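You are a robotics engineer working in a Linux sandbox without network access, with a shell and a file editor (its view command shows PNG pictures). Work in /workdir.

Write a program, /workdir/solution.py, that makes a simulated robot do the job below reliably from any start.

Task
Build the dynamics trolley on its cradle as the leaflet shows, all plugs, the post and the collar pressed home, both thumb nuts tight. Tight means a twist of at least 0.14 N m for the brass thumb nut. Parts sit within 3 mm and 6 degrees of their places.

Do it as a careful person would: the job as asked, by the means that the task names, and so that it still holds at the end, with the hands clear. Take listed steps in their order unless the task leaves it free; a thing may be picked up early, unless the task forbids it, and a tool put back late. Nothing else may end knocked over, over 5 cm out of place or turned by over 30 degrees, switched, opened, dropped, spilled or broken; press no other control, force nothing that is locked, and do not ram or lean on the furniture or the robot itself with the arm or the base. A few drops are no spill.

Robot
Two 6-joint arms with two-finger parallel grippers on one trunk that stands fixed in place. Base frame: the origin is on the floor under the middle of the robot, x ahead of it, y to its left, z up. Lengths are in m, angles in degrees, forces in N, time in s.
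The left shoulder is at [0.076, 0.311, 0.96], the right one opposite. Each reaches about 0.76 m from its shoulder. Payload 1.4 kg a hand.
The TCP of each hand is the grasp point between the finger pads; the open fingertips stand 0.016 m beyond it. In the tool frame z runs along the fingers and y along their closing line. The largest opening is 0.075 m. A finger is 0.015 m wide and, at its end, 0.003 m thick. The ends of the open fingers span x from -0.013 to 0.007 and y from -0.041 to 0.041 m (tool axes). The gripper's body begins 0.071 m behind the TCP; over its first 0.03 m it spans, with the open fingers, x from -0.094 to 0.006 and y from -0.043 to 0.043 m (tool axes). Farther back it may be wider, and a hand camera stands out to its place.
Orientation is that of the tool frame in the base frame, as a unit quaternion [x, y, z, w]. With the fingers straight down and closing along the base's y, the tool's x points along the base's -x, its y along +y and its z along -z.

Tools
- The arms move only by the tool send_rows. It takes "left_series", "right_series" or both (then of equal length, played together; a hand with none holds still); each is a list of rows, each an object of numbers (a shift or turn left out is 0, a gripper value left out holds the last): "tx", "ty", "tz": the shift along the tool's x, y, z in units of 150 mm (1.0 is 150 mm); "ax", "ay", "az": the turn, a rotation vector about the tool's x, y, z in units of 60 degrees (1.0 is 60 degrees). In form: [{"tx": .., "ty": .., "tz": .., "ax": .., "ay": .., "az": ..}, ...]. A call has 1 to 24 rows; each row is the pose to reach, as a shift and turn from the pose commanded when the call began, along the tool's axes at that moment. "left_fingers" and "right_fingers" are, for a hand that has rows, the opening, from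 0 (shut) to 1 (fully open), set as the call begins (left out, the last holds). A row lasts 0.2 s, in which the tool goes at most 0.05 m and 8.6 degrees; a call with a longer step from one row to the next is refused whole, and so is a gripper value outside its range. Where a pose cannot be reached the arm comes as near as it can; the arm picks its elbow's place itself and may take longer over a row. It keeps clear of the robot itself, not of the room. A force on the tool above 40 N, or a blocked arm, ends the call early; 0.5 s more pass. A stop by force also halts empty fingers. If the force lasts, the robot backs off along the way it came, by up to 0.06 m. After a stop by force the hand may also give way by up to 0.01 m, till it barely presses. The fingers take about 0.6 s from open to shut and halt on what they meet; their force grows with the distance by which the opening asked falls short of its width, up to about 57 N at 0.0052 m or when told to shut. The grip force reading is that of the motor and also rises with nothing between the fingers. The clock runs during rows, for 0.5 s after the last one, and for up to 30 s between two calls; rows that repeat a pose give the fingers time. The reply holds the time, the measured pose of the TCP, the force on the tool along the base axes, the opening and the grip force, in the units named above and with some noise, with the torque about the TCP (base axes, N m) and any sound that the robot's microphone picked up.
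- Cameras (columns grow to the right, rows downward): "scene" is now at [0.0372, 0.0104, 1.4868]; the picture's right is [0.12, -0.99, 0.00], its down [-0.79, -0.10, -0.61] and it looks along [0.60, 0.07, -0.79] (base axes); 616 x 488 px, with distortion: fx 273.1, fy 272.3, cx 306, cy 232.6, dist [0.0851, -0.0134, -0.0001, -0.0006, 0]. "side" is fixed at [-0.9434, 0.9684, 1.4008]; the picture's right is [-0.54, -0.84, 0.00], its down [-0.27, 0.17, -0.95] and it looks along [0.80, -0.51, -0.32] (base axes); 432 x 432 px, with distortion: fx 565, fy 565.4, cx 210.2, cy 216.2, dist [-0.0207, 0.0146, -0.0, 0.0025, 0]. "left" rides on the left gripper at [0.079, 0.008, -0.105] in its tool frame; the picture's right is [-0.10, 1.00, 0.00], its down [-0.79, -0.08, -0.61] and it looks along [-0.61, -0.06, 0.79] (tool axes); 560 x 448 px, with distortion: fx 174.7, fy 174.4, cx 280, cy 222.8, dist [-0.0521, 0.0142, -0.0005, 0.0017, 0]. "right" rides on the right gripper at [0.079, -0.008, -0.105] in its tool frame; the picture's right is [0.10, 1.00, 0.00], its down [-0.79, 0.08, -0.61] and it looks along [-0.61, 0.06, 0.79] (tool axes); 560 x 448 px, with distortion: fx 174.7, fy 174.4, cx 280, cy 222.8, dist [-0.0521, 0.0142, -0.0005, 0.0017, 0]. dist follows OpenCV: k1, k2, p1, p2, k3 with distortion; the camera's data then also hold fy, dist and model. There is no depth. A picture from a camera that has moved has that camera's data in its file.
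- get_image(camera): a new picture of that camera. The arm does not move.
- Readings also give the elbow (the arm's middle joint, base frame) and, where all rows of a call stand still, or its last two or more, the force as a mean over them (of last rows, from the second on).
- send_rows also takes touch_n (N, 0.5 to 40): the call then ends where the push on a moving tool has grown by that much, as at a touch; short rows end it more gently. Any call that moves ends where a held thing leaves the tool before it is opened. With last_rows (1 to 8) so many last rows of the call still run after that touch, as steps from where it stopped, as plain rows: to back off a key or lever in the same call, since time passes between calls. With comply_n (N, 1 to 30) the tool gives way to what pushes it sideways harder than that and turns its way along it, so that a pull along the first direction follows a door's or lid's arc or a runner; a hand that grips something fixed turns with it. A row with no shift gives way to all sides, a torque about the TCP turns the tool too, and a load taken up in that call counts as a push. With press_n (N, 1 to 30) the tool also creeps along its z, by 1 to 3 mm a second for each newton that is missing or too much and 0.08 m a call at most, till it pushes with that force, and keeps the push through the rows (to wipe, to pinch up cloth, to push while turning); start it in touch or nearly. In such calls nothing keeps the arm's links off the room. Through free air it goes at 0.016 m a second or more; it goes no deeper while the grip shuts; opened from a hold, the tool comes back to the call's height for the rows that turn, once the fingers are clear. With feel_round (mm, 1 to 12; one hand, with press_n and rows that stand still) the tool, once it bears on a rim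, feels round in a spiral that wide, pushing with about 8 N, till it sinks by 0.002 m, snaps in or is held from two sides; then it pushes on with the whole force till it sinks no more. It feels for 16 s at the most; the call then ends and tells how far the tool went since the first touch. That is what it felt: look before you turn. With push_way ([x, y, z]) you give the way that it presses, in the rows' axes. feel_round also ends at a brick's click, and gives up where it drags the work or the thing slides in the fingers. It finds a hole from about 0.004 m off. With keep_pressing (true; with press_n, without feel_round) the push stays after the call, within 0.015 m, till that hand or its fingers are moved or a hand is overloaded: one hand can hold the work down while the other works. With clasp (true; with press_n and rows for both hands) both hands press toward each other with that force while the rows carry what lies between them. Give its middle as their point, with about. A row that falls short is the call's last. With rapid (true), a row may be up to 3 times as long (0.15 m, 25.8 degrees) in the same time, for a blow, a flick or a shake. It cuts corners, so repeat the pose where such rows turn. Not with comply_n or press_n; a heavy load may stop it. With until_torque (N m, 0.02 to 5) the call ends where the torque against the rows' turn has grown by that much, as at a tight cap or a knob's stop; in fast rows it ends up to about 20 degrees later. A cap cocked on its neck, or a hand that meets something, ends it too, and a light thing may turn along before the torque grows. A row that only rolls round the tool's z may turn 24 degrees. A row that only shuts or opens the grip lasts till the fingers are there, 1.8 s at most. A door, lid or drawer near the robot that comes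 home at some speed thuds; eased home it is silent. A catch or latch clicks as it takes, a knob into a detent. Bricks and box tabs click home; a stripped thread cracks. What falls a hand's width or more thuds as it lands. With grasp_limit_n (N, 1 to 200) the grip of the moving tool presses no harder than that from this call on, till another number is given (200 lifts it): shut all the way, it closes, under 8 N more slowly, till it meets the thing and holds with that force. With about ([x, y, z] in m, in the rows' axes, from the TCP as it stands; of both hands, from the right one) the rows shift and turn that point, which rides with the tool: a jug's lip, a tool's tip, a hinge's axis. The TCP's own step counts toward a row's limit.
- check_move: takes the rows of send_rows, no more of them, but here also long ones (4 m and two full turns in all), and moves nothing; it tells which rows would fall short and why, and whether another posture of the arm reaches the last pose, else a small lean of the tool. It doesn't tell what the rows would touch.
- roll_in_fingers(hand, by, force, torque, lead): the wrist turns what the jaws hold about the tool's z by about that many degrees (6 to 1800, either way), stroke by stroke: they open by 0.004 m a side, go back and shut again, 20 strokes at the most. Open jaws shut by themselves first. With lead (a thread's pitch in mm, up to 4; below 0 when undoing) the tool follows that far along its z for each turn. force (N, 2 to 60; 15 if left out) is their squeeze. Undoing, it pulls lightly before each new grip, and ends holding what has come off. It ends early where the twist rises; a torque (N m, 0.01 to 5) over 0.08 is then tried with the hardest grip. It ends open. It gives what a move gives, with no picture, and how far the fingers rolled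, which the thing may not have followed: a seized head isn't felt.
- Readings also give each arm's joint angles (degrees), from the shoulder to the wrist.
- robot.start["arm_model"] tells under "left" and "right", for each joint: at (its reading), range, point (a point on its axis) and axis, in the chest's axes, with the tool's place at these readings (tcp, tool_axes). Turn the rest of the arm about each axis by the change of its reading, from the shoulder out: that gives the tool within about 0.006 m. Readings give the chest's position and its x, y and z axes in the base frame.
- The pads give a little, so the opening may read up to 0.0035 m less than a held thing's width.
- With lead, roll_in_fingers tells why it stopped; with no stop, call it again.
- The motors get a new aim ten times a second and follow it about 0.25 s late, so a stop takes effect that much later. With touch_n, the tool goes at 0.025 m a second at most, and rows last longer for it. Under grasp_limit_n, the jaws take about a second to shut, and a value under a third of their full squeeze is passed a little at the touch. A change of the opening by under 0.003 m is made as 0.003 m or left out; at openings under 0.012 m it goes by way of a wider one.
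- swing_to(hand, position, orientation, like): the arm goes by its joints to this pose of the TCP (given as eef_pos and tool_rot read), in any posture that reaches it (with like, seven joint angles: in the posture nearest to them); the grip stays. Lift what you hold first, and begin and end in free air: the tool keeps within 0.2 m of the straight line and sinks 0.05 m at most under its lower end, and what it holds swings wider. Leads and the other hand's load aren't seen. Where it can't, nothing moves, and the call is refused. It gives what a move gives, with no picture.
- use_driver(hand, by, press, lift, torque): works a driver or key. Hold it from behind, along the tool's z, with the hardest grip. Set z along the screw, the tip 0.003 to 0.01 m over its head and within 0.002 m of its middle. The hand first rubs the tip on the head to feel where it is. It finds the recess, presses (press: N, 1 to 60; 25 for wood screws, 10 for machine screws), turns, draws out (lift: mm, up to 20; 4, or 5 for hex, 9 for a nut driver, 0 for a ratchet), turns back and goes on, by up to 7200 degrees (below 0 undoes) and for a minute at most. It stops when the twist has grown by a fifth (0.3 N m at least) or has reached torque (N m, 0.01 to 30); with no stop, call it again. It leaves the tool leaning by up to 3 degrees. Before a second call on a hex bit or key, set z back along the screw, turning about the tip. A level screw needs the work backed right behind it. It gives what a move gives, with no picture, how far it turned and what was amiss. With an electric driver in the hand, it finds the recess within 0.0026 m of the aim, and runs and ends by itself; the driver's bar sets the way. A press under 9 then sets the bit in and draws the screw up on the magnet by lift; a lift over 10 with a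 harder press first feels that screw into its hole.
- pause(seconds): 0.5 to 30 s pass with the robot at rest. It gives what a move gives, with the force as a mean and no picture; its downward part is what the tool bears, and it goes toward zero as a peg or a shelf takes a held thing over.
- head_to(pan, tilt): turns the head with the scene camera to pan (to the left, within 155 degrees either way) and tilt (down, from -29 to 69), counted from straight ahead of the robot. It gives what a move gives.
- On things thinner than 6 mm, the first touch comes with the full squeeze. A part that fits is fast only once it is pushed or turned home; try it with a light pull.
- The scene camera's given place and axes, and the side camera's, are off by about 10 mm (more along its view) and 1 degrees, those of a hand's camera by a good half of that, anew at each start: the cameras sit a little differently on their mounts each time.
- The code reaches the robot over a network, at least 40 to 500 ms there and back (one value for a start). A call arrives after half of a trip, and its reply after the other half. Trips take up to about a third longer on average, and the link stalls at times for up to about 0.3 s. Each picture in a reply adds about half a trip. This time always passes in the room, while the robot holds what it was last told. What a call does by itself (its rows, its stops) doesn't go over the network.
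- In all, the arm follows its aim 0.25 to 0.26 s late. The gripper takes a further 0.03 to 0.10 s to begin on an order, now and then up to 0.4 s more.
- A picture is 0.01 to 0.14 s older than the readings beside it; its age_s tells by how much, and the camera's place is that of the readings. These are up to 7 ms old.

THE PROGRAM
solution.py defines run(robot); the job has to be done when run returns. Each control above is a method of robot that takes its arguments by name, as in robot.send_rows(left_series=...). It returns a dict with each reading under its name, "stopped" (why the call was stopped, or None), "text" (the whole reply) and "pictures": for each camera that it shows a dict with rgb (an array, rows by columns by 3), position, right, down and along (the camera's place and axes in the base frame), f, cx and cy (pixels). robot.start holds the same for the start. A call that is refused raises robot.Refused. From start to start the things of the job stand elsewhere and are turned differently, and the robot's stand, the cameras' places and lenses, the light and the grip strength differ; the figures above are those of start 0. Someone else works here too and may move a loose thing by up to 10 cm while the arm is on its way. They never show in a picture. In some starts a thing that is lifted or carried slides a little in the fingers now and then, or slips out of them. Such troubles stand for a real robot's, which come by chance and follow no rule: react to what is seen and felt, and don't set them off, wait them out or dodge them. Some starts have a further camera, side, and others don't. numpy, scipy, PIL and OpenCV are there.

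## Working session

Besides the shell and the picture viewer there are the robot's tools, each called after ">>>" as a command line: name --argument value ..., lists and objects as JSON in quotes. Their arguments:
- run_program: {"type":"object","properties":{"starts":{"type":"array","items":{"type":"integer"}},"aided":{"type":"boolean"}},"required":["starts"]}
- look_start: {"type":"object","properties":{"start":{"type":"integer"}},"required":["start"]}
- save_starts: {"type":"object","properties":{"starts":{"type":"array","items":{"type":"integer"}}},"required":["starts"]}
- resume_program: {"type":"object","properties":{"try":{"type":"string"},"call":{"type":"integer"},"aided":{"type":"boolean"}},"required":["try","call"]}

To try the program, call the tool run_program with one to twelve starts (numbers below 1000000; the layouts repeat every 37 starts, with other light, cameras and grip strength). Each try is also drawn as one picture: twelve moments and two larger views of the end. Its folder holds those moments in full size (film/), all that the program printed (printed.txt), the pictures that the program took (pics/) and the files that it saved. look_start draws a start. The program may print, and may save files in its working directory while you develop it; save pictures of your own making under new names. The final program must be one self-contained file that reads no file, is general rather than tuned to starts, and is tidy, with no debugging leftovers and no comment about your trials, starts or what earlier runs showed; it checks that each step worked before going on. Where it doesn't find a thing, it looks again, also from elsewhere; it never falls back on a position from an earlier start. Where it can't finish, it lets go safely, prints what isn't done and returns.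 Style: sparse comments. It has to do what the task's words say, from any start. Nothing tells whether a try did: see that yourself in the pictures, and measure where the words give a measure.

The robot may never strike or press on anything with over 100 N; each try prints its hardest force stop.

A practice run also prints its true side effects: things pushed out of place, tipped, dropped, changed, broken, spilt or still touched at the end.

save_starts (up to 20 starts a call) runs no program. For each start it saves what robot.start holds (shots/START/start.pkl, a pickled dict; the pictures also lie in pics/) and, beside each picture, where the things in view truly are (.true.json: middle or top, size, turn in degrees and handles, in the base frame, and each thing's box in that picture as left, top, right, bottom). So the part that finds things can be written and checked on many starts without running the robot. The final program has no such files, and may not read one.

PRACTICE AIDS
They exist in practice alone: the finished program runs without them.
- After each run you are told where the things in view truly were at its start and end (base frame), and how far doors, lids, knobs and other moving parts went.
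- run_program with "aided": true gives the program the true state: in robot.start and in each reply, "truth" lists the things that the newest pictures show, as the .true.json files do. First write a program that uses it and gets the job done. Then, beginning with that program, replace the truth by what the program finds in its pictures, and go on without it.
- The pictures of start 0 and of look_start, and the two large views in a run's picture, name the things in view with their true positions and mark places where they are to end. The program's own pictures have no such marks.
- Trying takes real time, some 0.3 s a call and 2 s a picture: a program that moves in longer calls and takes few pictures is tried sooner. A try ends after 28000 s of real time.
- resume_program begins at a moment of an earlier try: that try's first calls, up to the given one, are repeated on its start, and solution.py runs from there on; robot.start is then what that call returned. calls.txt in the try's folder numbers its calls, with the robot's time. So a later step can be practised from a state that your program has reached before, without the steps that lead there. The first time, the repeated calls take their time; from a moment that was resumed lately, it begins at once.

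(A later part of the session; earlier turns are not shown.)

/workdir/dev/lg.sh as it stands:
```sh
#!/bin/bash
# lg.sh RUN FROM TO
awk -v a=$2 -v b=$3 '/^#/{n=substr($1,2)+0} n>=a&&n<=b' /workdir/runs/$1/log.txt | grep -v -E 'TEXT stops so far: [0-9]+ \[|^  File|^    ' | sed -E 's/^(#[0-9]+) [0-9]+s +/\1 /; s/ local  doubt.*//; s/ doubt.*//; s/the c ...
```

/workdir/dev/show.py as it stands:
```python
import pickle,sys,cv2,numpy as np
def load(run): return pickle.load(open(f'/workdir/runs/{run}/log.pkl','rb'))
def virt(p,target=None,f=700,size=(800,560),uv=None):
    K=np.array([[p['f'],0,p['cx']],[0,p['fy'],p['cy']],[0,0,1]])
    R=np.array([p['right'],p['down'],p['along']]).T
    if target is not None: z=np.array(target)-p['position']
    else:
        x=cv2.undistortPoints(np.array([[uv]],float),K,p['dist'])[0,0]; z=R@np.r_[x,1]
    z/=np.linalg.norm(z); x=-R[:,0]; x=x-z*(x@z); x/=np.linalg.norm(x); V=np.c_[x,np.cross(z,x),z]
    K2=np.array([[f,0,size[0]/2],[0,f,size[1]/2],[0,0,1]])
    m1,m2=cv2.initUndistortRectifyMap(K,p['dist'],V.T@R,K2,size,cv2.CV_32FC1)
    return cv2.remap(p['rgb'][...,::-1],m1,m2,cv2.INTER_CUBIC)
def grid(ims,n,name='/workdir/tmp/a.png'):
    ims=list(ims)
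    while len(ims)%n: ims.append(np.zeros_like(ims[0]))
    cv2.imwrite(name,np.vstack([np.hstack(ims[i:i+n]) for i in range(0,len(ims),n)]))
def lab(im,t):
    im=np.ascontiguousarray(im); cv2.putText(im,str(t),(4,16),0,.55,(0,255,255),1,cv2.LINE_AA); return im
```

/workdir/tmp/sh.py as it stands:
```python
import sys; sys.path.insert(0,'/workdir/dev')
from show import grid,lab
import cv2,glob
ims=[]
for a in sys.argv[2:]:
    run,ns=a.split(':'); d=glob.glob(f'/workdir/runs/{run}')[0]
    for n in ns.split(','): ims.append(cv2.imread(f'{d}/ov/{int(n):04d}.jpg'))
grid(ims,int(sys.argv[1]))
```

>>> run_program --starts '[345,346,347,348,349,350,351,352,353,354,355,356]'

```text
start 345: the program ran to its end; ended at 2467 s after 1491 calls; force stops 0; side effects: none; picture: runs/057_start345/film.png
truly, at the start (base frame, m): wheel set middle [0.358, 0.449, 0.785], turned -88.0 degrees; wheel set middle [0.36, 0.371, 0.785], turned -88.0 degrees; ballast block middle [0.468, 0.437, 0.772], turned -88.0 degrees; trolley deck middle [0.535, 0.379, 0.779], turned -88.0 degrees; brass mass middle [0.412, -0.182, 0.776], turned -177.0 degrees; brass mass middle [0.416, -0.262, 0.776], turned -177.0 degrees; red mass middle [0.421, -0.342, 0.777], turned -177.0 degrees; timing card middle [0.551, -0.255, 0.789], turned -87.0 degrees; axle keeper middle [0.327, 0.23, 0.749], turned 28.0 degrees; brass thumb nut middle [0.337, -0.181, 0.769], turned -177.0 degrees; axle keeper middle [0.392, 0.291, 0.764], turned -88.0 degrees; brass thumb nut middle [0.341, -0.246, 0.769], turned -177.0 degrees; mass post middle [0.346, -0.351, 0.778], turned -177.0 degrees; grip collar middle [0.343, -0.301, 0.769], turned -177.0 degrees; card clip middle [0.482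, -0.174, 0.773], turned -87.0 degrees; red buffer middle [0.49, -0.333, 0.766], turned -87.0 degrees
truly, at the end (base frame, m): wheel set middle [0.487, -0.039, 0.786], turned 90.0 degrees; wheel set middle [0.489, 0.137, 0.786], turned 90.0 degrees; ballast block middle [0.488, 0.05, 0.789], turned -90.0 degrees; trolley deck middle [0.488, 0.049, 0.812], turned -90.0 degrees; brass mass middle [0.488, 0.049, 0.823], turned -150.0 degrees; brass mass middle [0.488, 0.049, 0.83], turned -136.0 degrees; red mass middle [0.488, 0.049, 0.839], turned -120.0 degrees; timing card middle [0.489, 0.138, 0.859], turned -90.0 degrees; axle keeper middle [0.488, 0.137, 0.792], turned 90.0 degrees; brass thumb nut middle [0.488, 0.101, 0.818], turned -123.0 degrees; axle keeper middle [0.487, -0.039, 0.792], turned -90.0 degrees; brass thumb nut middle [0.488, -0.003, 0.818], turned 173.0 degrees; mass post middle [0.488, 0.049, 0.835], turned -151.0 degrees; grip collar middle [0.488, 0.049, 0.852], turned 180.0 degrees; card clip middle [0.489, 0.139, 0.827], turned -90.0 degrees; red buffer middle [0.487, -0.08, 0.795], turned -90.0 degrees
Fitting the tow eye, attempt 1: the tow eye has slid in the fingers.
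The trolley is built.

start 346: the program ran to its end; ended at 2501 s after 1674 calls; force stops 0; side effects: none; picture: runs/057_start346/film.png
truly, at the start (base frame, m): wheel set middle [0.429, 0.297, 0.785], turned -96.0 degrees; wheel set middle [0.421, 0.219, 0.785], turned -96.0 degrees; ballast block middle [0.537, 0.269, 0.772], turned -96.0 degrees; trolley deck middle [0.595, 0.202, 0.779], turned -96.0 degrees; brass mass middle [0.394, -0.336, 0.776], turned -177.0 degrees; brass mass middle [0.398, -0.416, 0.776], turned -177.0 degrees; red mass middle [0.402, -0.496, 0.777], turned -177.0 degrees; timing card middle [0.533, -0.409, 0.789], turned -87.0 degrees; axle keeper middle [0.382, 0.142, 0.764], turned -96.0 degrees; brass thumb nut middle [0.319, -0.334, 0.769], turned -177.0 degrees; axle keeper middle [0.441, 0.136, 0.764], turned -96.0 degrees; brass thumb nut middle [0.322, -0.399, 0.769], turned -177.0 degrees; mass post middle [0.327, -0.504, 0.778], turned -177.0 degrees; grip collar middle [0.324, -0.454, 0.769], turned -177.0 degrees; card clip middle [0.463, -0.327, 0.773], turned -87.0 degrees; red buffer middle [0.471, -0.487, 0.766], turned -87.0 degrees
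truly, at the end (base frame, m): wheel set middle [0.488, -0.188, 0.786], turned -90.0 degrees; wheel set middle [0.489, -0.012, 0.786], turned -91.0 degrees; ballast block middle [0.488, -0.1, 0.789], turned -90.0 degrees; trolley deck middle [0.488, -0.099, 0.812], turned -90.0 degrees; brass mass middle [0.488, -0.1, 0.823], turned -136.0 degrees; brass mass middle [0.488, -0.099, 0.83], turned -134.0 degrees; red mass middle [0.488, -0.099, 0.839], turned -118.0 degrees; timing card middle [0.488, -0.01, 0.859], turned 90.0 degrees; axle keeper middle [0.489, -0.012, 0.792], turned -90.0 degrees; brass thumb nut middle [0.488, -0.048, 0.818], turned 110.0 degrees; axle keeper middle [0.487, -0.188, 0.792], turned -90.0 degrees; brass thumb nut middle [0.488, -0.152, 0.818], turned 162.0 degrees; mass post middle [0.488, -0.1, 0.836], turned -106.0 degrees; grip collar middle [0.488, -0.1, 0.852], turned -21.0 degrees; card clip middle [0.488, -0.009, 0.827], turned -90.0 degrees; red buffer middle [0.487, -0.23, 0.796], turned -90.0 degrees
Fitting the wheel set, attempt 1: the left fingers missed the wheel set.
The trolley is built.

start 347: the program ran to its end; ended at 2701 s after 1698 calls; force stops 0; side effects: none; picture: runs/057_start347/film.png
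truly, at the start (base frame, m): wheel set middle [0.506, 0.447, 0.785], turned -96.0 degrees; wheel set middle [0.497, 0.369, 0.785], turned -96.0 degrees; ballast block middle [0.614, 0.419, 0.772], turned -96.0 degrees; trolley deck middle [0.672, 0.352, 0.779], turned -96.0 degrees; brass mass middle [0.538, -0.191, 0.776], turned -172.0 degrees; brass mass middle [0.548, -0.27, 0.776], turned -172.0 degrees; red mass middle [0.559, -0.35, 0.777], turned -172.0 degrees; timing card middle [0.682, -0.252, 0.789], turned -82.0 degrees; axle keeper middle [0.459, 0.292, 0.764], turned -96.0 degrees; brass thumb nut middle [0.463, -0.196, 0.769], turned -172.0 degrees; axle keeper middle [0.518, 0.286, 0.764], turned -96.0 degrees; brass thumb nut middle [0.471, -0.261, 0.769], turned -172.0 degrees; mass post middle [0.486, -0.365, 0.778], turned -172.0 degrees; grip collar middle [0.479, -0.315, 0.769], turned -172.0 degrees; card clip middle [0.606, -0.177, 0.773], turned -82.0 degrees; red buffer middle [0.628, -0.335, 0.766], turned -82.0 degrees
truly, at the end (base frame, m): wheel set middle [0.588, -0.039, 0.786], turned 90.0 degrees; wheel set middle [0.588, 0.137, 0.786], turned -90.0 degrees; ballast block middle [0.588, 0.049, 0.789], turned -90.0 degrees; trolley deck middle [0.588, 0.05, 0.812], turned -89.0 degrees; brass mass middle [0.587, 0.05, 0.823], turned -149.0 degrees; brass mass middle [0.587, 0.05, 0.83], turned -149.0 degrees; red mass middle [0.587, 0.05, 0.839], turned -120.0 degrees; timing card middle [0.587, 0.139, 0.86], turned 91.0 degrees; axle keeper middle [0.587, 0.137, 0.792], turned -90.0 degrees; brass thumb nut middle [0.588, 0.101, 0.818], turned -143.0 degrees; axle keeper middle [0.588, -0.039, 0.792], turned -90.0 degrees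; brass thumb nut middle [0.588, -0.003, 0.818], turned -165.0 degrees; mass post middle [0.588, 0.05, 0.835], turned -139.0 degrees; grip collar middle [0.588, 0.05, 0.852], turned -130.0 degrees; card clip middle [0.587, 0.14, 0.827], turned 91.0 degrees; red buffer middle [0.588, -0.08, 0.795], turned -90.0 degrees
Fitting the wheel set, attempt 1: the left fingers missed the wheel set.
The trolley is built.

start 348: the program ran to its end; ended at 4385 s after 2467 calls; force stops 0; side effects: none; picture: runs/057_start348/film.png
truly, at the start (base frame, m): wheel set middle [0.435, 0.35, 0.785], turned -85.0 degrees; wheel set middle [0.443, 0.273, 0.785], turned -85.0 degrees; ballast block middle [0.546, 0.345, 0.772], turned -85.0 degrees; trolley deck middle [0.617, 0.292, 0.779], turned -85.0 degrees; brass mass middle [0.517, -0.291, 0.776], turned 180.0 degrees; brass mass middle [0.517, -0.371, 0.776], turned 180.0 degrees; red mass middle [0.516, -0.451, 0.777], turned 180.0 degrees; timing card middle [0.652, -0.372, 0.789], turned -90.0 degrees; axle keeper middle [0.412, 0.131, 0.749], turned -5.0 degrees; brass thumb nut middle [0.442, -0.285, 0.769], turned 180.0 degrees; axle keeper middle [0.48, 0.195, 0.764], turned -85.0 degrees; brass thumb nut middle [0.442, -0.35, 0.769], turned 180.0 degrees; mass post middle [0.441, -0.455, 0.778], turned 180.0 degrees; grip collar middle [0.441, -0.405, 0.769], turned 180.0 degrees; card clip middle [0.587, -0.286, 0.773], turned -90.0 degrees; red buffer middle [0.586, -0.446, 0.766], turned -90.0 degrees
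truly, at the end (base frame, m): wheel set middle [0.587, -0.138, 0.786], turned 90.0 degrees; wheel set middle [0.588, 0.038, 0.786], turned -90.0 degrees; ballast block middle [0.588, -0.05, 0.789], turned -90.0 degrees; trolley deck middle [0.588, -0.05, 0.812], turned -90.0 degrees; brass mass middle [0.588, -0.05, 0.823], turned -148.0 degrees; brass mass middle [0.588, -0.049, 0.83], turned -136.0 degrees; red mass middle [0.588, -0.049, 0.839], turned -134.0 degrees; timing card middle [0.59, 0.041, 0.86], turned -89.0 degrees; axle keeper middle [0.588, 0.037, 0.792], turned 90.0 degrees; brass thumb nut middle [0.588, 0.002, 0.818], turned -167.0 degrees; axle keeper middle [0.587, -0.138, 0.792], turned -90.0 degrees; brass thumb nut middle [0.588, -0.102, 0.818], turned -154.0 degrees; mass post middle [0.588, -0.049, 0.836], turned -118.0 degrees; grip collar middle [0.588, -0.049, 0.852], turned -129.0 degrees; card clip middle [0.589, 0.04, 0.828], turned -90.0 degrees; red buffer middle [0.587, -0.18, 0.796], turned -90.0 degrees
Fitting the ballast, attempt 1: the ballast is not where it was.
Fitting the ballast, attempt 2: the ballast is not where it was.
Fitting the ballast, attempt 3: the ballast is not where it was.
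Fitting the ballast, attempt 4: the ballast touches too soon.
Fitting the keeper, attempt 1: the keeper is not home.
Fitting the tow eye, attempt 1: the tow eye does not go in.
The trolley is built.

start 349: the program ran to its end; ended at 2372 s after 1383 calls; force stops 1, the hardest at 40 N; side effects: none; picture: runs/057_start349/film.png
truly, at the start (base frame, m): wheel set middle [0.502, 0.439, 0.785], turned -93.0 degrees; wheel set middle [0.498, 0.361, 0.785], turned -93.0 degrees; ballast block middle [0.611, 0.417, 0.772], turned -93.0 degrees; trolley deck middle [0.672, 0.353, 0.779], turned -93.0 degrees; brass mass middle [0.525, -0.239, 0.776], turned -174.0 degrees; brass mass middle [0.534, -0.319, 0.776], turned -174.0 degrees; red mass middle [0.542, -0.398, 0.777], turned -174.0 degrees; timing card middle [0.668, -0.304, 0.789], turned -84.0 degrees; axle keeper middle [0.463, 0.282, 0.764], turned -93.0 degrees; brass thumb nut middle [0.45, -0.243, 0.769], turned -174.0 degrees; axle keeper middle [0.523, 0.279, 0.764], turned -93.0 degrees; brass thumb nut middle [0.457, -0.307, 0.769], turned -174.0 degrees; mass post middle [0.468, -0.412, 0.778], turned -174.0 degrees; grip collar middle [0.463, -0.362, 0.769], turned -174.0 degrees; card clip middle [0.594, -0.227, 0.773], turned -84.0 degrees; red buffer middle [0.611, -0.385, 0.766], turned -84.0 degrees
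truly, at the end (base frame, m): wheel set middle [0.587, -0.088, 0.786], turned -90.0 degrees; wheel set middle [0.588, 0.089, 0.786], turned 90.0 degrees; ballast block middle [0.588, 0.001, 0.789], turned -90.0 degrees; trolley deck middle [0.588, 0.0, 0.812], turned -90.0 degrees; brass mass middle [0.588, 0.0, 0.823], turned -150.0 degrees; brass mass middle [0.587, -0.001, 0.83], turned -136.0 degrees; red mass middle [0.587, -0.001, 0.839], turned -137.0 degrees; timing card middle [0.589, 0.09, 0.86], turned 89.0 degrees; axle keeper middle [0.588, 0.088, 0.792], turned -90.0 degrees; brass thumb nut middle [0.588, 0.052, 0.818], turned -145.0 degrees; axle keeper middle [0.587, -0.088, 0.792], turned -90.0 degrees; brass thumb nut middle [0.587, -0.052, 0.818], turned -141.0 degrees; mass post middle [0.588, -0.001, 0.836], turned -115.0 degrees; grip collar middle [0.587, -0.001, 0.852], turned -129.0 degrees; card clip middle [0.589, 0.09, 0.827], turned -90.0 degrees; red buffer middle [0.587, -0.129, 0.795], turned -90.0 degrees
The trolley is built.

start 350: the program ran to its end; ended at 2483 s after 1615 calls; force stops 0; side effects: none; picture: runs/057_start350/film.png
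truly, at the start (base frame, m): wheel set middle [0.465, 0.494, 0.785], turned -93.0 degrees; wheel set middle [0.461, 0.416, 0.785], turned -93.0 degrees; ballast block middle [0.574, 0.473, 0.772], turned -93.0 degrees; trolley deck middle [0.636, 0.41, 0.779], turned -93.0 degrees; brass mass middle [0.445, -0.132, 0.776], turned -176.0 degrees; brass mass middle [0.45, -0.211, 0.776], turned -176.0 degrees; red mass middle [0.455, -0.291, 0.777], turned -176.0 degrees; timing card middle [0.584, -0.203, 0.789], turned -86.0 degrees; axle keeper middle [0.427, 0.337, 0.764], turned -93.0 degrees; brass thumb nut middle [0.369, -0.131, 0.769], turned -176.0 degrees; axle keeper middle [0.487, 0.334, 0.764], turned -93.0 degrees; brass thumb nut middle [0.374, -0.196, 0.769], turned -176.0 degrees; mass post middle [0.38, -0.301, 0.778], turned -176.0 degrees; grip collar middle [0.377, -0.251, 0.769], turned -176.0 degrees; card clip middle [0.514, -0.122, 0.773], turned -86.0 degrees; red buffer middle [0.524, -0.281, 0.766], turned -86.0 degrees
truly, at the end (base frame, m): wheel set middle [0.537, 0.012, 0.786], turned 89.0 degrees; wheel set middle [0.539, 0.188, 0.786], turned 89.0 degrees; ballast block middle [0.538, 0.1, 0.789], turned -90.0 degrees; trolley deck middle [0.539, 0.099, 0.812], turned -90.0 degrees; brass mass middle [0.538, 0.099, 0.823], turned -136.0 degrees; brass mass middle [0.538, 0.099, 0.83], turned -151.0 degrees; red mass middle [0.538, 0.099, 0.839], turned -136.0 degrees; timing card middle [0.539, 0.19, 0.86], turned -90.0 degrees; axle keeper middle [0.539, 0.188, 0.792], turned -90.0 degrees; brass thumb nut middle [0.538, 0.152, 0.818], turned -118.0 degrees; axle keeper middle [0.537, 0.012, 0.792], turned -90.0 degrees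; brass thumb nut middle [0.538, 0.048, 0.818], turned 129.0 degrees; mass post middle [0.538, 0.099, 0.836], turned -93.0 degrees; grip collar middle [0.538, 0.099, 0.852], turned -89.0 degrees; card clip middle [0.539, 0.189, 0.827], turned -90.0 degrees; red buffer middle [0.537, -0.03, 0.795], turned -90.0 degrees
Fitting the ballast, attempt 1: the ballast is not where it was.
The trolley is built.

start 351: the program ran to its end; ended at 3490 s after 2125 calls; force stops 0; side effects: none; picture: runs/057_start351/film.png
truly, at the start (base frame, m): wheel set middle [0.396, 0.381, 0.785], turned -97.0 degrees; wheel set middle [0.386, 0.304, 0.785], turned -97.0 degrees; ballast block middle [0.503, 0.352, 0.772], turned -97.0 degrees; trolley deck middle [0.56, 0.284, 0.779], turned -97.0 degrees; brass mass middle [0.426, -0.281, 0.776], turned 179.0 degrees; brass mass middle [0.425, -0.361, 0.776], turned 179.0 degrees; red mass middle [0.424, -0.441, 0.777], turned 179.0 degrees; timing card middle [0.56, -0.363, 0.789], turned -91.0 degrees; axle keeper middle [0.349, 0.161, 0.749], turned -178.0 degrees; brass thumb nut middle [0.351, -0.275, 0.769], turned 179.0 degrees; axle keeper middle [0.405, 0.22, 0.764], turned -97.0 degrees; brass thumb nut middle [0.351, -0.34, 0.769], turned 179.0 degrees; mass post middle [0.349, -0.445, 0.778], turned 179.0 degrees; grip collar middle [0.35, -0.395, 0.769], turned 179.0 degrees; card clip middle [0.496, -0.277, 0.773], turned -91.0 degrees; red buffer middle [0.494, -0.436, 0.766], turned -91.0 degrees
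truly, at the end (base frame, m): wheel set middle [0.487, -0.138, 0.786], turned 90.0 degrees; wheel set middle [0.489, 0.038, 0.786], turned 89.0 degrees; ballast block middle [0.488, -0.05, 0.789], turned -91.0 degrees; trolley deck middle [0.488, -0.05, 0.812], turned -90.0 degrees; brass mass middle [0.488, -0.049, 0.823], turned -148.0 degrees; brass mass middle [0.488, -0.05, 0.83], turned -135.0 degrees; red mass middle [0.488, -0.05, 0.839], turned -121.0 degrees; timing card middle [0.488, 0.04, 0.859], turned 91.0 degrees; axle keeper middle [0.489, 0.037, 0.792], turned 89.0 degrees; brass thumb nut middle [0.488, 0.002, 0.818], turned -162.0 degrees; axle keeper middle [0.487, -0.138, 0.792], turned -91.0 degrees; brass thumb nut middle [0.488, -0.102, 0.818], turned -155.0 degrees; mass post middle [0.488, -0.05, 0.835], turned -121.0 degrees; grip collar middle [0.488, -0.05, 0.852], turned -132.0 degrees; card clip middle [0.488, 0.04, 0.827], turned -90.0 degrees; red buffer middle [0.487, -0.18, 0.796], turned -91.0 degrees
Fitting the keeper, attempt 1: the keeper does not go in.
Fitting the keeper, attempt 2: the keeper does not go in.
The trolley is built.

start 352: the program ran to its end; ended at 1746 s after 1098 calls; force stops 0; side effects: none; picture: runs/057_start352/film.png
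truly, at the start (base frame, m): wheel set middle [0.358, 0.384, 0.785], turned -91.0 degrees; wheel set middle [0.356, 0.306, 0.785], turned -91.0 degrees; ballast block middle [0.468, 0.365, 0.772], turned -91.0 degrees; trolley deck middle [0.531, 0.304, 0.779], turned -91.0 degrees; brass mass middle [0.407, -0.236, 0.776], turned 179.0 degrees; brass mass middle [0.406, -0.316, 0.776], turned 179.0 degrees; red mass middle [0.405, -0.396, 0.777], turned 179.0 degrees; timing card middle [0.541, -0.318, 0.789], turned -91.0 degrees; axle keeper middle [0.324, 0.226, 0.764], turned -91.0 degrees; brass thumb nut middle [0.332, -0.23, 0.769], turned 179.0 degrees; axle keeper middle [0.27, 0.255, 0.749], turned 105.0 degrees; brass thumb nut middle [0.331, -0.295, 0.769], turned 179.0 degrees; mass post middle [0.329, -0.4, 0.778], turned 179.0 degrees; grip collar middle [0.33, -0.35, 0.769], turned 179.0 degrees; card clip middle [0.477, -0.232, 0.773], turned -91.0 degrees; red buffer middle [0.475, -0.392, 0.766], turned -91.0 degrees
truly, at the end (base frame, m): wheel set middle [0.489, -0.088, 0.786], turned 90.0 degrees; wheel set middle [0.488, 0.088, 0.786], turned -90.0 degrees; ballast block middle [0.488, 0.0, 0.789], turned -90.0 degrees; trolley deck middle [0.324, -0.06, 0.747], turned -57.0 degrees; brass mass middle [0.407, -0.236, 0.776], turned 179.0 degrees; brass mass middle [0.406, -0.316, 0.776], turned 179.0 degrees; red mass middle [0.404, -0.396, 0.777], turned 179.0 degrees; timing card middle [0.541, -0.318, 0.789], turned -91.0 degrees; axle keeper middle [0.488, -0.088, 0.792], turned -90.0 degrees; brass thumb nut middle [0.332, -0.23, 0.769], turned 179.0 degrees; axle keeper middle [0.488, 0.088, 0.792], turned 90.0 degrees; brass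 thumb nut middle [0.331, -0.295, 0.769], turned 179.0 degrees; mass post middle [0.329, -0.4, 0.778], turned 179.0 degrees; grip collar middle [0.33, -0.35, 0.769], turned 179.0 degrees; card clip middle [0.477, -0.232, 0.773], turned -91.0 degrees; red buffer middle [0.489, -0.129, 0.796], turned -90.0 degrees
Fitting the tow eye, attempt 1: the tow eye does not go in.
Fitting the deck, attempt 1: the left arm stopped: stopped in row 4 (left hand): the held thing left the tool; the commanded pose is now the measured one.
Fitting the deck, attempt 2: the right fingers missed the deck.
Fitting the deck, attempt 3: the right fingers missed the deck.
Fitting the deck, attempt 4: the right fingers missed the deck.
Fitting the deck, attempt 5: the right fingers missed the deck.
Fitting the deck, attempt 6: the left fingers missed the deck.
Fitting the deck, attempt 7: the left fingers missed the deck.
Fitting the deck, attempt 8: the left fingers missed the deck.
Fitting the deck, attempt 9: the left fingers missed the deck.
Stopped: fitting the deck failed. Not done: deck, nut, nut, post, brass mass, brass mass, red mass, clip, collar, card

start 353: the program ran to its end; ended at 2876 s after 1952 calls; force stops 0; side effects: none; picture: runs/057_start353/film.png
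truly, at the start (base frame, m): wheel set middle [0.392, 0.447, 0.785], turned -92.0 degrees; wheel set middle [0.389, 0.369, 0.785], turned -92.0 degrees; ballast block middle [0.501, 0.428, 0.772], turned -92.0 degrees; trolley deck middle [0.564, 0.365, 0.779], turned -92.0 degrees; brass mass middle [0.485, -0.193, 0.776], turned -178.0 degrees; brass mass middle [0.487, -0.273, 0.776], turned -178.0 degrees; red mass middle [0.489, -0.353, 0.777], turned -178.0 degrees; timing card middle [0.622, -0.269, 0.789], turned -88.0 degrees; axle keeper middle [0.356, 0.29, 0.764], turned -92.0 degrees; brass thumb nut middle [0.41, -0.19, 0.769], turned -178.0 degrees; axle keeper middle [0.312, 0.482, 0.749], turned -96.0 degrees; brass thumb nut middle [0.411, -0.255, 0.769], turned -178.0 degrees; mass post middle [0.414, -0.36, 0.778], turned -178.0 degrees; grip collar middle [0.413, -0.31, 0.769], turned -178.0 degrees; card clip middle [0.555, -0.186, 0.773], turned -88.0 degrees; red buffer middle [0.559, -0.345, 0.766], turned -88.0 degrees
truly, at the end (base frame, m): wheel set middle [0.537, -0.038, 0.786], turned 90.0 degrees; wheel set middle [0.539, 0.137, 0.786], turned 90.0 degrees; ballast block middle [0.538, 0.05, 0.789], turned -90.0 degrees; trolley deck middle [0.538, 0.05, 0.812], turned -90.0 degrees; brass mass middle [0.538, 0.05, 0.823], turned -164.0 degrees; brass mass middle [0.538, 0.049, 0.83], turned -143.0 degrees; red mass middle [0.537, 0.049, 0.839], turned -148.0 degrees; timing card middle [0.537, 0.139, 0.86], turned -91.0 degrees; axle keeper middle [0.538, -0.039, 0.792], turned -90.0 degrees; brass thumb nut middle [0.538, 0.102, 0.818], turned 169.0 degrees; axle keeper middle [0.538, 0.138, 0.792], turned -90.0 degrees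; brass thumb nut middle [0.538, -0.002, 0.818], turned -159.0 degrees; mass post middle [0.538, 0.05, 0.835], turned -123.0 degrees; grip collar middle [0.538, 0.05, 0.852], turned -103.0 degrees; card clip middle [0.537, 0.14, 0.827], turned -90.0 degrees; red buffer middle [0.537, -0.08, 0.795], turned -90.0 degrees
Fitting the keeper, attempt 1: the left fingers missed the keeper.
Fitting the tow eye, attempt 1: the tow eye has come out of its seat.
The trolley is built.

start 354: the program ran to its end; ended at 2926 s after 1684 calls; force stops 0; side effects: none; picture: runs/057_start354/film.png
truly, at the start (base frame, m): wheel set middle [0.479, 0.347, 0.785], turned -96.0 degrees; wheel set middle [0.471, 0.269, 0.785], turned -96.0 degrees; ballast block middle [0.587, 0.32, 0.772], turned -96.0 degrees; trolley deck middle [0.645, 0.254, 0.779], turned -96.0 degrees; brass mass middle [0.549, -0.288, 0.776], turned 177.0 degrees; brass mass middle [0.545, -0.368, 0.776], turned 177.0 degrees; red mass middle [0.541, -0.448, 0.777], turned 177.0 degrees; timing card middle [0.68, -0.375, 0.789], turned -93.0 degrees; axle keeper middle [0.371, 0.202, 0.749], turned -114.0 degrees; brass thumb nut middle [0.475, -0.279, 0.769], turned 177.0 degrees; axle keeper middle [0.493, 0.186, 0.764], turned -96.0 degrees; brass thumb nut middle [0.471, -0.344, 0.769], turned 177.0 degrees; mass post middle [0.465, -0.449, 0.778], turned 177.0 degrees; grip collar middle [0.468, -0.399, 0.769], turned 177.0 degrees; card clip middle [0.619, -0.287, 0.773], turned -93.0 degrees; red buffer middle [0.611, -0.446, 0.766], turned -93.0 degrees
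truly, at the end (base frame, m): wheel set middle [0.587, -0.138, 0.786], turned -90.0 degrees; wheel set middle [0.588, 0.038, 0.786], turned 90.0 degrees; ballast block middle [0.587, -0.049, 0.789], turned -90.0 degrees; trolley deck middle [0.588, -0.051, 0.812], turned -90.0 degrees; brass mass middle [0.588, -0.05, 0.823], turned -150.0 degrees; brass mass middle [0.588, -0.051, 0.83], turned -150.0 degrees; red mass middle [0.588, -0.05, 0.839], turned -135.0 degrees; timing card middle [0.588, 0.04, 0.86], turned 91.0 degrees; axle keeper middle [0.588, 0.038, 0.792], turned -90.0 degrees; brass thumb nut middle [0.587, 0.002, 0.818], turned -162.0 degrees; axle keeper middle [0.587, -0.138, 0.792], turned -90.0 degrees; brass thumb nut middle [0.587, -0.102, 0.818], turned -179.0 degrees; mass post middle [0.588, -0.051, 0.836], turned -135.0 degrees; grip collar middle [0.588, -0.051, 0.852], turned -147.0 degrees; card clip middle [0.588, 0.04, 0.827], turned -90.0 degrees; red buffer middle [0.587, -0.179, 0.796], turned -90.0 degrees
Fitting the keeper, attempt 1: the keeper is not where it was.
Fitting the collar, attempt 1: the right arm is held up.
The trolley is built.

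start 355: the program ran to its end; ended at 2745 s after 1516 calls; force stops 0; side effects: none; picture: runs/057_start355/film.png
truly, at the start (base frame, m): wheel set middle [0.316, 0.449, 0.785], turned -92.0 degrees; wheel set middle [0.313, 0.371, 0.785], turned -92.0 degrees; ballast block middle [0.425, 0.429, 0.772], turned -92.0 degrees; trolley deck middle [0.487, 0.366, 0.779], turned -92.0 degrees; brass mass middle [0.398, -0.187, 0.776], turned -178.0 degrees; brass mass middle [0.401, -0.267, 0.776], turned -178.0 degrees; red mass middle [0.405, -0.347, 0.777], turned -178.0 degrees; timing card middle [0.536, -0.261, 0.789], turned -88.0 degrees; axle keeper middle [0.279, 0.291, 0.764], turned -92.0 degrees; brass thumb nut middle [0.323, -0.185, 0.769], turned -178.0 degrees; axle keeper middle [0.346, 0.232, 0.749], turned 0.0 degrees; brass thumb nut middle [0.326, -0.25, 0.769], turned -178.0 degrees; mass post middle [0.33, -0.355, 0.778], turned -178.0 degrees; grip collar middle [0.328, -0.305, 0.769], turned -178.0 degrees; card clip middle [0.468, -0.179, 0.773], turned -88.0 degrees; red buffer middle [0.474, -0.338, 0.766], turned -88.0 degrees
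truly, at the end (base frame, m): wheel set middle [0.437, -0.038, 0.786], turned 89.0 degrees; wheel set middle [0.439, 0.138, 0.786], turned 90.0 degrees; ballast block middle [0.438, 0.049, 0.789], turned -90.0 degrees; trolley deck middle [0.439, 0.049, 0.812], turned -90.0 degrees; brass mass middle [0.439, 0.048, 0.823], turned -148.0 degrees; brass mass middle [0.439, 0.048, 0.83], turned -135.0 degrees; red mass middle [0.438, 0.048, 0.839], turned -121.0 degrees; timing card middle [0.439, 0.139, 0.859], turned -91.0 degrees; axle keeper middle [0.437, -0.038, 0.792], turned 90.0 degrees; brass thumb nut middle [0.438, 0.101, 0.818], turned 160.0 degrees; axle keeper middle [0.438, 0.138, 0.792], turned 90.0 degrees; brass thumb nut middle [0.438, -0.003, 0.818], turned 108.0 degrees; mass post middle [0.439, 0.048, 0.836], turned -88.0 degrees; grip collar middle [0.438, 0.048, 0.852], turned -72.0 degrees; card clip middle [0.439, 0.139, 0.827], turned -90.0 degrees; red buffer middle [0.437, -0.08, 0.795], turned -90.0 degrees
Fitting the nut, attempt 1: the nut is not where it was.
The trolley is built.

start 356: the program ran to its end; ended at 2452 s after 1570 calls; force stops 0; side effects: none; picture: runs/057_start356/film.png
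truly, at the start (base frame, m): wheel set middle [0.286, 0.467, 0.785], turned -89.0 degrees; wheel set middle [0.288, 0.389, 0.785], turned -89.0 degrees; ballast block middle [0.396, 0.454, 0.772], turned -89.0 degrees; trolley deck middle [0.463, 0.395, 0.779], turned -89.0 degrees; brass mass middle [0.391, -0.131, 0.776], turned 179.0 degrees; brass mass middle [0.39, -0.211, 0.776], turned 179.0 degrees; red mass middle [0.39, -0.291, 0.777], turned 179.0 degrees; timing card middle [0.525, -0.213, 0.789], turned -91.0 degrees; axle keeper middle [0.26, 0.307, 0.764], turned -89.0 degrees; brass thumb nut middle [0.316, -0.126, 0.769], turned 179.0 degrees; axle keeper middle [0.344, 0.25, 0.749], turned -165.0 degrees; brass thumb nut middle [0.316, -0.191, 0.769], turned 179.0 degrees; mass post middle [0.315, -0.296, 0.778], turned 179.0 degrees; grip collar middle [0.315, -0.246, 0.769], turned 179.0 degrees; card clip middle [0.461, -0.127, 0.773], turned -91.0 degrees; red buffer middle [0.46, -0.287, 0.766], turned -91.0 degrees
truly, at the end (base frame, m): wheel set middle [0.437, 0.012, 0.786], turned 90.0 degrees; wheel set middle [0.439, 0.188, 0.786], turned 90.0 degrees; ballast block middle [0.437, 0.1, 0.789], turned -90.0 degrees; trolley deck middle [0.438, 0.1, 0.812], turned -90.0 degrees; brass mass middle [0.438, 0.1, 0.823], turned -135.0 degrees; brass mass middle [0.438, 0.1, 0.83], turned -149.0 degrees; red mass middle [0.438, 0.1, 0.839], turned -137.0 degrees; timing card middle [0.438, 0.189, 0.859], turned -90.0 degrees; axle keeper middle [0.437, 0.012, 0.792], turned 90.0 degrees; brass thumb nut middle [0.438, 0.152, 0.818], turned 49.0 degrees; axle keeper middle [0.438, 0.188, 0.792], turned -90.0 degrees; brass thumb nut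 middle [0.438, 0.048, 0.818], turned -167.0 degrees; mass post middle [0.438, 0.1, 0.835], turned 147.0 degrees; grip collar middle [0.438, 0.1, 0.852], turned -67.0 degrees; card clip middle [0.438, 0.19, 0.827], turned -90.0 degrees; red buffer middle [0.437, -0.03, 0.796], turned -90.0 degrees
The trolley is built.
```

```bash
cd /workdir; grep -h "DONE 6" runs/057_start352/log.txt; N=$(grep -h "DONE 6" runs/057_start352/log.txt | sed 's/#\([0-9]*\).*/\1/'); bash dev/lg.sh 057_start352 $N 9999 | cut -c1-230 | head -150
```

```text
#832 1208s DONE 6 buffer cpu 93
#832 BEDDED True [0.4 0.1 0][0.2 -0.1 0.2] 0.51
#832 DONE 6 buffer cpu 93
#835 PLAN deck 2.3 [('l', 54, 30)] 1s
#837 look l board 0.74 deck 0.83
#840 look l board 0.72 deck 0.82
#847 closed 53.8/54.0 [-0.6 0.8 0.9][0.1 -0.4 0.1]
#848 look l board 0.67 deck 0.73
#850 TEXT stopped in row 4 (left hand): the held thing left the tool;  [3.1 -1.4 0.9]
#850 FOLLOW [29.8 52.4 59.1 54.3 63.6 -51.5] [-33.5 2.5 -12.5 27.4 -3.8 -40.5]
#850 TROUBLE Trouble the left arm stopped: stopped in row 4 (left hand): the held thing left the tool;  send1126<follow1142<follow2999<travel1201<insert2318<bring2779<fit
Fitting the deck, attempt 1: the left arm stopped: stopped in row 4 (left hand): the held thing left the tool; .
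#859 look l cradle 0.81
#861 look l cradle 0.71
#861 pins deck kept
#861 inspect deck [556.2 293.4 758.0] 1.45 [544 302 770] [-0.01 -0.01 -1.00] T?
#861 PLAN deck 8.6 [('l', 54, 1), ('r', 26, 151)] 1s
#864 look l wheel set 9.00 deck 0.80
#867 look l wheel set 9.00 deck 0.81
#873 closed 53.8/54.0 [0.5 -0.2 -0.2][0.2 0 -0.2]
#874 look l wheel set 9.00 deck 0.79
#881 locate lr 0.52 moved [0.1 0.1 0.1][0.3 0 0] T? 
#884 locate lr 0.48 moved [0 0 0][0 0 0] T? 
#891 settle 1.62 in 4
#892 closed 0.0/25.6 [1.0 -0.2 -1.2][-0.6 -0.2 0.7]
#892 TROUBLE Trouble the right fingers missed the deck shut1970<close_on1998<close_on3040<hand_over2184<bring2776<fit2852<act3003
Fitting the deck, attempt 2: the right fingers missed the deck.
#905 look l cradle 0.63 deck 0.79
#907 look l cradle 0.72 deck 0.59
#907 pins deck kept
#907 PLAN deck 11.3 [('l', 54, 2), ('r', 26, 138)] 1s
#909 look l cradle 0.53 deck 0.89
#911 look l cradle 0.49 deck 0.84
#916 closed 53.8/54.0 [0.1 0.1 -0.2][-0.1 0.3 0]
#917 look l cradle 0.34 deck 0.78
#924 locate lr 0.54 moved [-0.2 -0.1 1.4][-0.9 -0.2 0] T? 
#927 locate lr 0.55 moved [0 0 -0.2][0.2 0 0] T? 
#931 closed 0.0/25.6 [0.2 1.5 -1.5][0 0 0.4]
#931 TROUBLE Trouble the right fingers missed the deck shut1970<close_on1998<close_on3040<hand_over2184<bring2776<fit2852<act3003
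Fitting the deck, attempt 3: the right fingers missed the deck.
#935 PLAN deck 7.6 [('l', 54, 81), ('r', 26, 84)] 1s
#939 locate lr 0.48 moved [0 0.1 -0.1][0.5 0 0] T? 
#942 locate lr 0.47 moved [0 0.1 0.1][0.1 0 0] T? 
#947 closed 0.0/25.6 [-0.7 0.3 -1.1][0 -0.1 0.2]
#947 TROUBLE Trouble the right fingers missed the deck shut1970<close_on1998<close_on3040<hand_over2184<bring2776<fit2852<act3003
Fitting the deck, attempt 4: the right fingers missed the deck.
#951 PLAN deck 8.1 [('l', 54, 84), ('r', 26, 48)] 1s
#956 locate lr 0.63 moved [-0.1 -0.1 -0.2][-0.8 0.1 0] T? 
#960 locate lr 0.61 moved [0 0 -0.2][0 -0.1 0] T? 
#964 closed 0.0/25.6 [-0.2 -1.1 1.8][0.1 0.5 0.1]
#964 TROUBLE Trouble the right fingers missed the deck shut1970<close_on1998<close_on3040<hand_over2184<bring2776<fit2852<act3003
Fitting the deck, attempt 5: the right fingers missed the deck.
#976 look l cradle 0.67 deck 0.82
#978 look l cradle 0.73 deck 0.49
#978 pins deck kept
#978 PLAN deck 9.7 [('r', 54, 1), ('l', 26, 149)] 1s
#982 look r cradle 0.68 deck 0.62
#984 look r cradle 0.64 deck 0.62
#991 closed 53.8/54.0 [0 0.8 -0.2][0.1 0.6 -0.3]
#992 look r cradle 0.61 deck 0.69
#998 locate rl 0.54 moved [-0.2 0 0.1][0.5 0.3 0] T? 
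#1002 locate rl 0.54 moved [0 0 0.2][0 -0.1 0] T? 
#1007 closed 0.0/25.6 [-2.0 1.1 -1.1][-0.4 0.3 0.5]
#1007 TROUBLE Trouble the left fingers missed the deck shut1970<close_on1998<close_on3040<hand_over2184<bring2776<fit2852<act3003
Fitting the deck, attempt 6: the left fingers missed the deck.
#1011 PLAN deck 8.2 [('r', 54, 83), ('l', 26, 114)] 1s
#1016 locate rl 0.46 moved [0 -0.1 0.6][-1.0 0 -0.1] T? 
#1019 locate rl 0.46 moved [0 0 0.1][0.1 -0.2 -0.1] T? 
#1024 closed 0.0/25.6 [0.9 -0.9 0.2][0.2 0.4 0.3]
#1024 TROUBLE Trouble the left fingers missed the deck shut1970<close_on1998<close_on3040<hand_over2184<bring2776<fit2852<act3003
Fitting the deck, attempt 7: the left fingers missed the deck.
#1028 PLAN deck 7.9 [('r', 54, 82), ('l', 26, 79)] 1s
#1034 locate rl 0.55 moved [-0.1 0 -0.2][0.5 0.2 0.1] T? 
#1037 locate rl 0.54 moved [0 0 -0.2][0.4 0 0] T? 
#1041 closed 0.0/25.6 [-1.7 0.8 -1.0][-0.1 -0.1 0.3]
#1041 TROUBLE Trouble the left fingers missed the deck shut1970<close_on1998<close_on3040<hand_over2184<bring2776<fit2852<act3003
Fitting the deck, attempt 8: the left fingers missed the deck.
#1055 look r cradle 0.57 deck 0.78
#1057 look r cradle 0.54 deck 0.35
#1057 pins deck kept
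#1057 PLAN deck 12.6 [('r', 54, 2), ('l', 26, 141)] 1s
#1060 look r cradle 0.69 deck 0.64
#1062 look r cradle 0.62 deck 0.65
#1068 settle 1.12 in 4
#1069 closed 53.6/54.0 [-0.1 0.2 0.8][-0.3 0.1 0.1]
#1070 look r cradle 0.60 deck 0.67
#1076 locate rl 0.47 moved [2.4 0.1 0.1][0.5 0.2 0.1] T? 
#1079 locate rl 0.46 moved [0 0.1 0.2][0 0.1 0] T? 
#1085 settle 1.70 in 4
#1086 closed 0.0/25.6 [0.3 -1.4 -1.4][0.5 0.2 0.4]
#1086 TROUBLE Trouble the left fingers missed the deck shut1970<close_on1998<close_on3040<hand_over2184<bring2776<fit2852<act3003
Fitting the deck, attempt 9: the left fingers missed the deck.
Stopped: fitting the deck failed. Not done: deck, nut, nut, post, brass mass, brass mass, red mass, clip, collar, card
```

```bash
cd /workdir && grep TROUBLE runs/057_*/log.txt | grep -v start352 | cut -c1-220; grep -c "BEDDED False" runs/057_*/log.txt; grep "BEDDED False" runs/057_*/log.txt
```

```text
runs/057_start345/log.txt:#317 509s TROUBLE Trouble the tow eye has slid in the fingers hand_over2181<bring2776<fit2852<act3003
runs/057_start346/log.txt:#31 59s TROUBLE Trouble the left fingers missed the wheel set shut1970<close_on1998<close_on3040<grasp2016<pick_up2740<bring2771<fit2852<act3003
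runs/057_start347/log.txt:#37 63s TROUBLE Trouble the left fingers missed the wheel set shut1970<close_on1998<close_on3040<grasp2016<pick_up2740<bring2771<fit2852<act3003
runs/057_start348/log.txt:#165 311s TROUBLE Trouble the ballast is not where it was approach2013<grasp2016<pick_up2740<bring2771<fit2852<act3003
runs/057_start348/log.txt:#173 330s TROUBLE Trouble the ballast is not where it was approach2013<grasp2016<pick_up2740<bring2771<fit2852<act3003
runs/057_start348/log.txt:#181 350s TROUBLE Trouble the ballast is not where it was approach2013<grasp2016<pick_up2740<bring2771<fit2852<act3003
runs/057_start348/log.txt:#234 442s TROUBLE Trouble the ballast touches too soon lower2390<tip_in2458<insert2322<bring2779<fit2852<act3003
runs/057_start348/log.txt:#676 1136s TROUBLE Trouble the keeper is not home confirm2625<confirm3062<fit2854<act3003
runs/057_start348/log.txt:#1104 1774s TROUBLE Trouble the tow eye does not go in insert2331<bring2779<fit2852<act3003
runs/057_start350/log.txt:#184 263s TROUBLE Trouble the ballast is not where it was approach2013<grasp2016<pick_up2740<bring2771<fit2852<act3003
runs/057_start351/log.txt:#496 701s TROUBLE Trouble the keeper does not go in insert2331<bring2779<fit2852<act3003
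runs/057_start351/log.txt:#782 1069s TROUBLE Trouble the keeper does not go in insert2331<bring2779<fit2852<act3003
runs/057_start353/log.txt:#226 349s TROUBLE Trouble the left fingers missed the keeper shut1970<close_on1998<close_on3040<grasp2016<pick_up2740<bring2771<fit2852<act3003
runs/057_start353/log.txt:#484 711s TROUBLE Trouble the tow eye has come out of its seat press_home2539<press_home2993<insert2325<bring2779<fit2852<act3003
runs/057_start354/log.txt:#291 490s TROUBLE Trouble the keeper is not where it was approach2013<grasp2016<pick_up2740<bring2771<fit2852<act3003
runs/057_start354/log.txt:#1525 2649s TROUBLE Trouble the right arm is held up follow1146<follow2999<travel1201<insert2318<bring2779<fit2852<act3003
runs/057_start355/log.txt:#809 1474s TROUBLE Trouble the nut is not where it was approach2013<grasp2016<pick_up2740<bring2771<fit2852<act3003
runs/057_start345/log.txt:0
runs/057_start346/log.txt:0
runs/057_start347/log.txt:0
runs/057_start348/log.txt:0
runs/057_start349/log.txt:0
runs/057_start350/log.txt:0
runs/057_start351/log.txt:0
runs/057_start352/log.txt:0
runs/057_start353/log.txt:0
runs/057_start354/log.txt:0
runs/057_start355/log.txt:0
runs/057_start356/log.txt:0
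```

```bash
cd /workdir && python3 tmp/sh.py 3 057_start352:859,861,867,880,883,884 ; ls runs/057_start352/ov | sed -n '/085/,/089/p' | tr '\n' ' '
```

```text
0859.jpg 0861.jpg 0864.jpg 0867.jpg 0874.jpg 0880.jpg 0881.jpg 0883.jpg 0884.jpg 0905.jpg 0907.jpg 0909.jpg 0911.jpg 0917.jpg 0923.jpg 0924.jpg 0926.jpg 0927.jpg 0938.jpg 0939.jpg 0941.jpg 0942.jpg 0955.jpg 0956.jpg 0959.jpg 0960.jpg 0976.jpg 0978.jpg 0982.jpg 0984.jpg 0992.jpg 0997.jpg 0998.jpg 1001.jpg 1002.jpg 1015.jpg 1016.jpg 1018.jpg 1019.jpg 1033.jpg 1034.jpg 1036.jpg 1037.jpg 1055.jpg 1057.jpg 1060.jpg 1062.jpg 1070.jpg 1075.jpg 1076.jpg 1078.jpg 1079.jpg 
```

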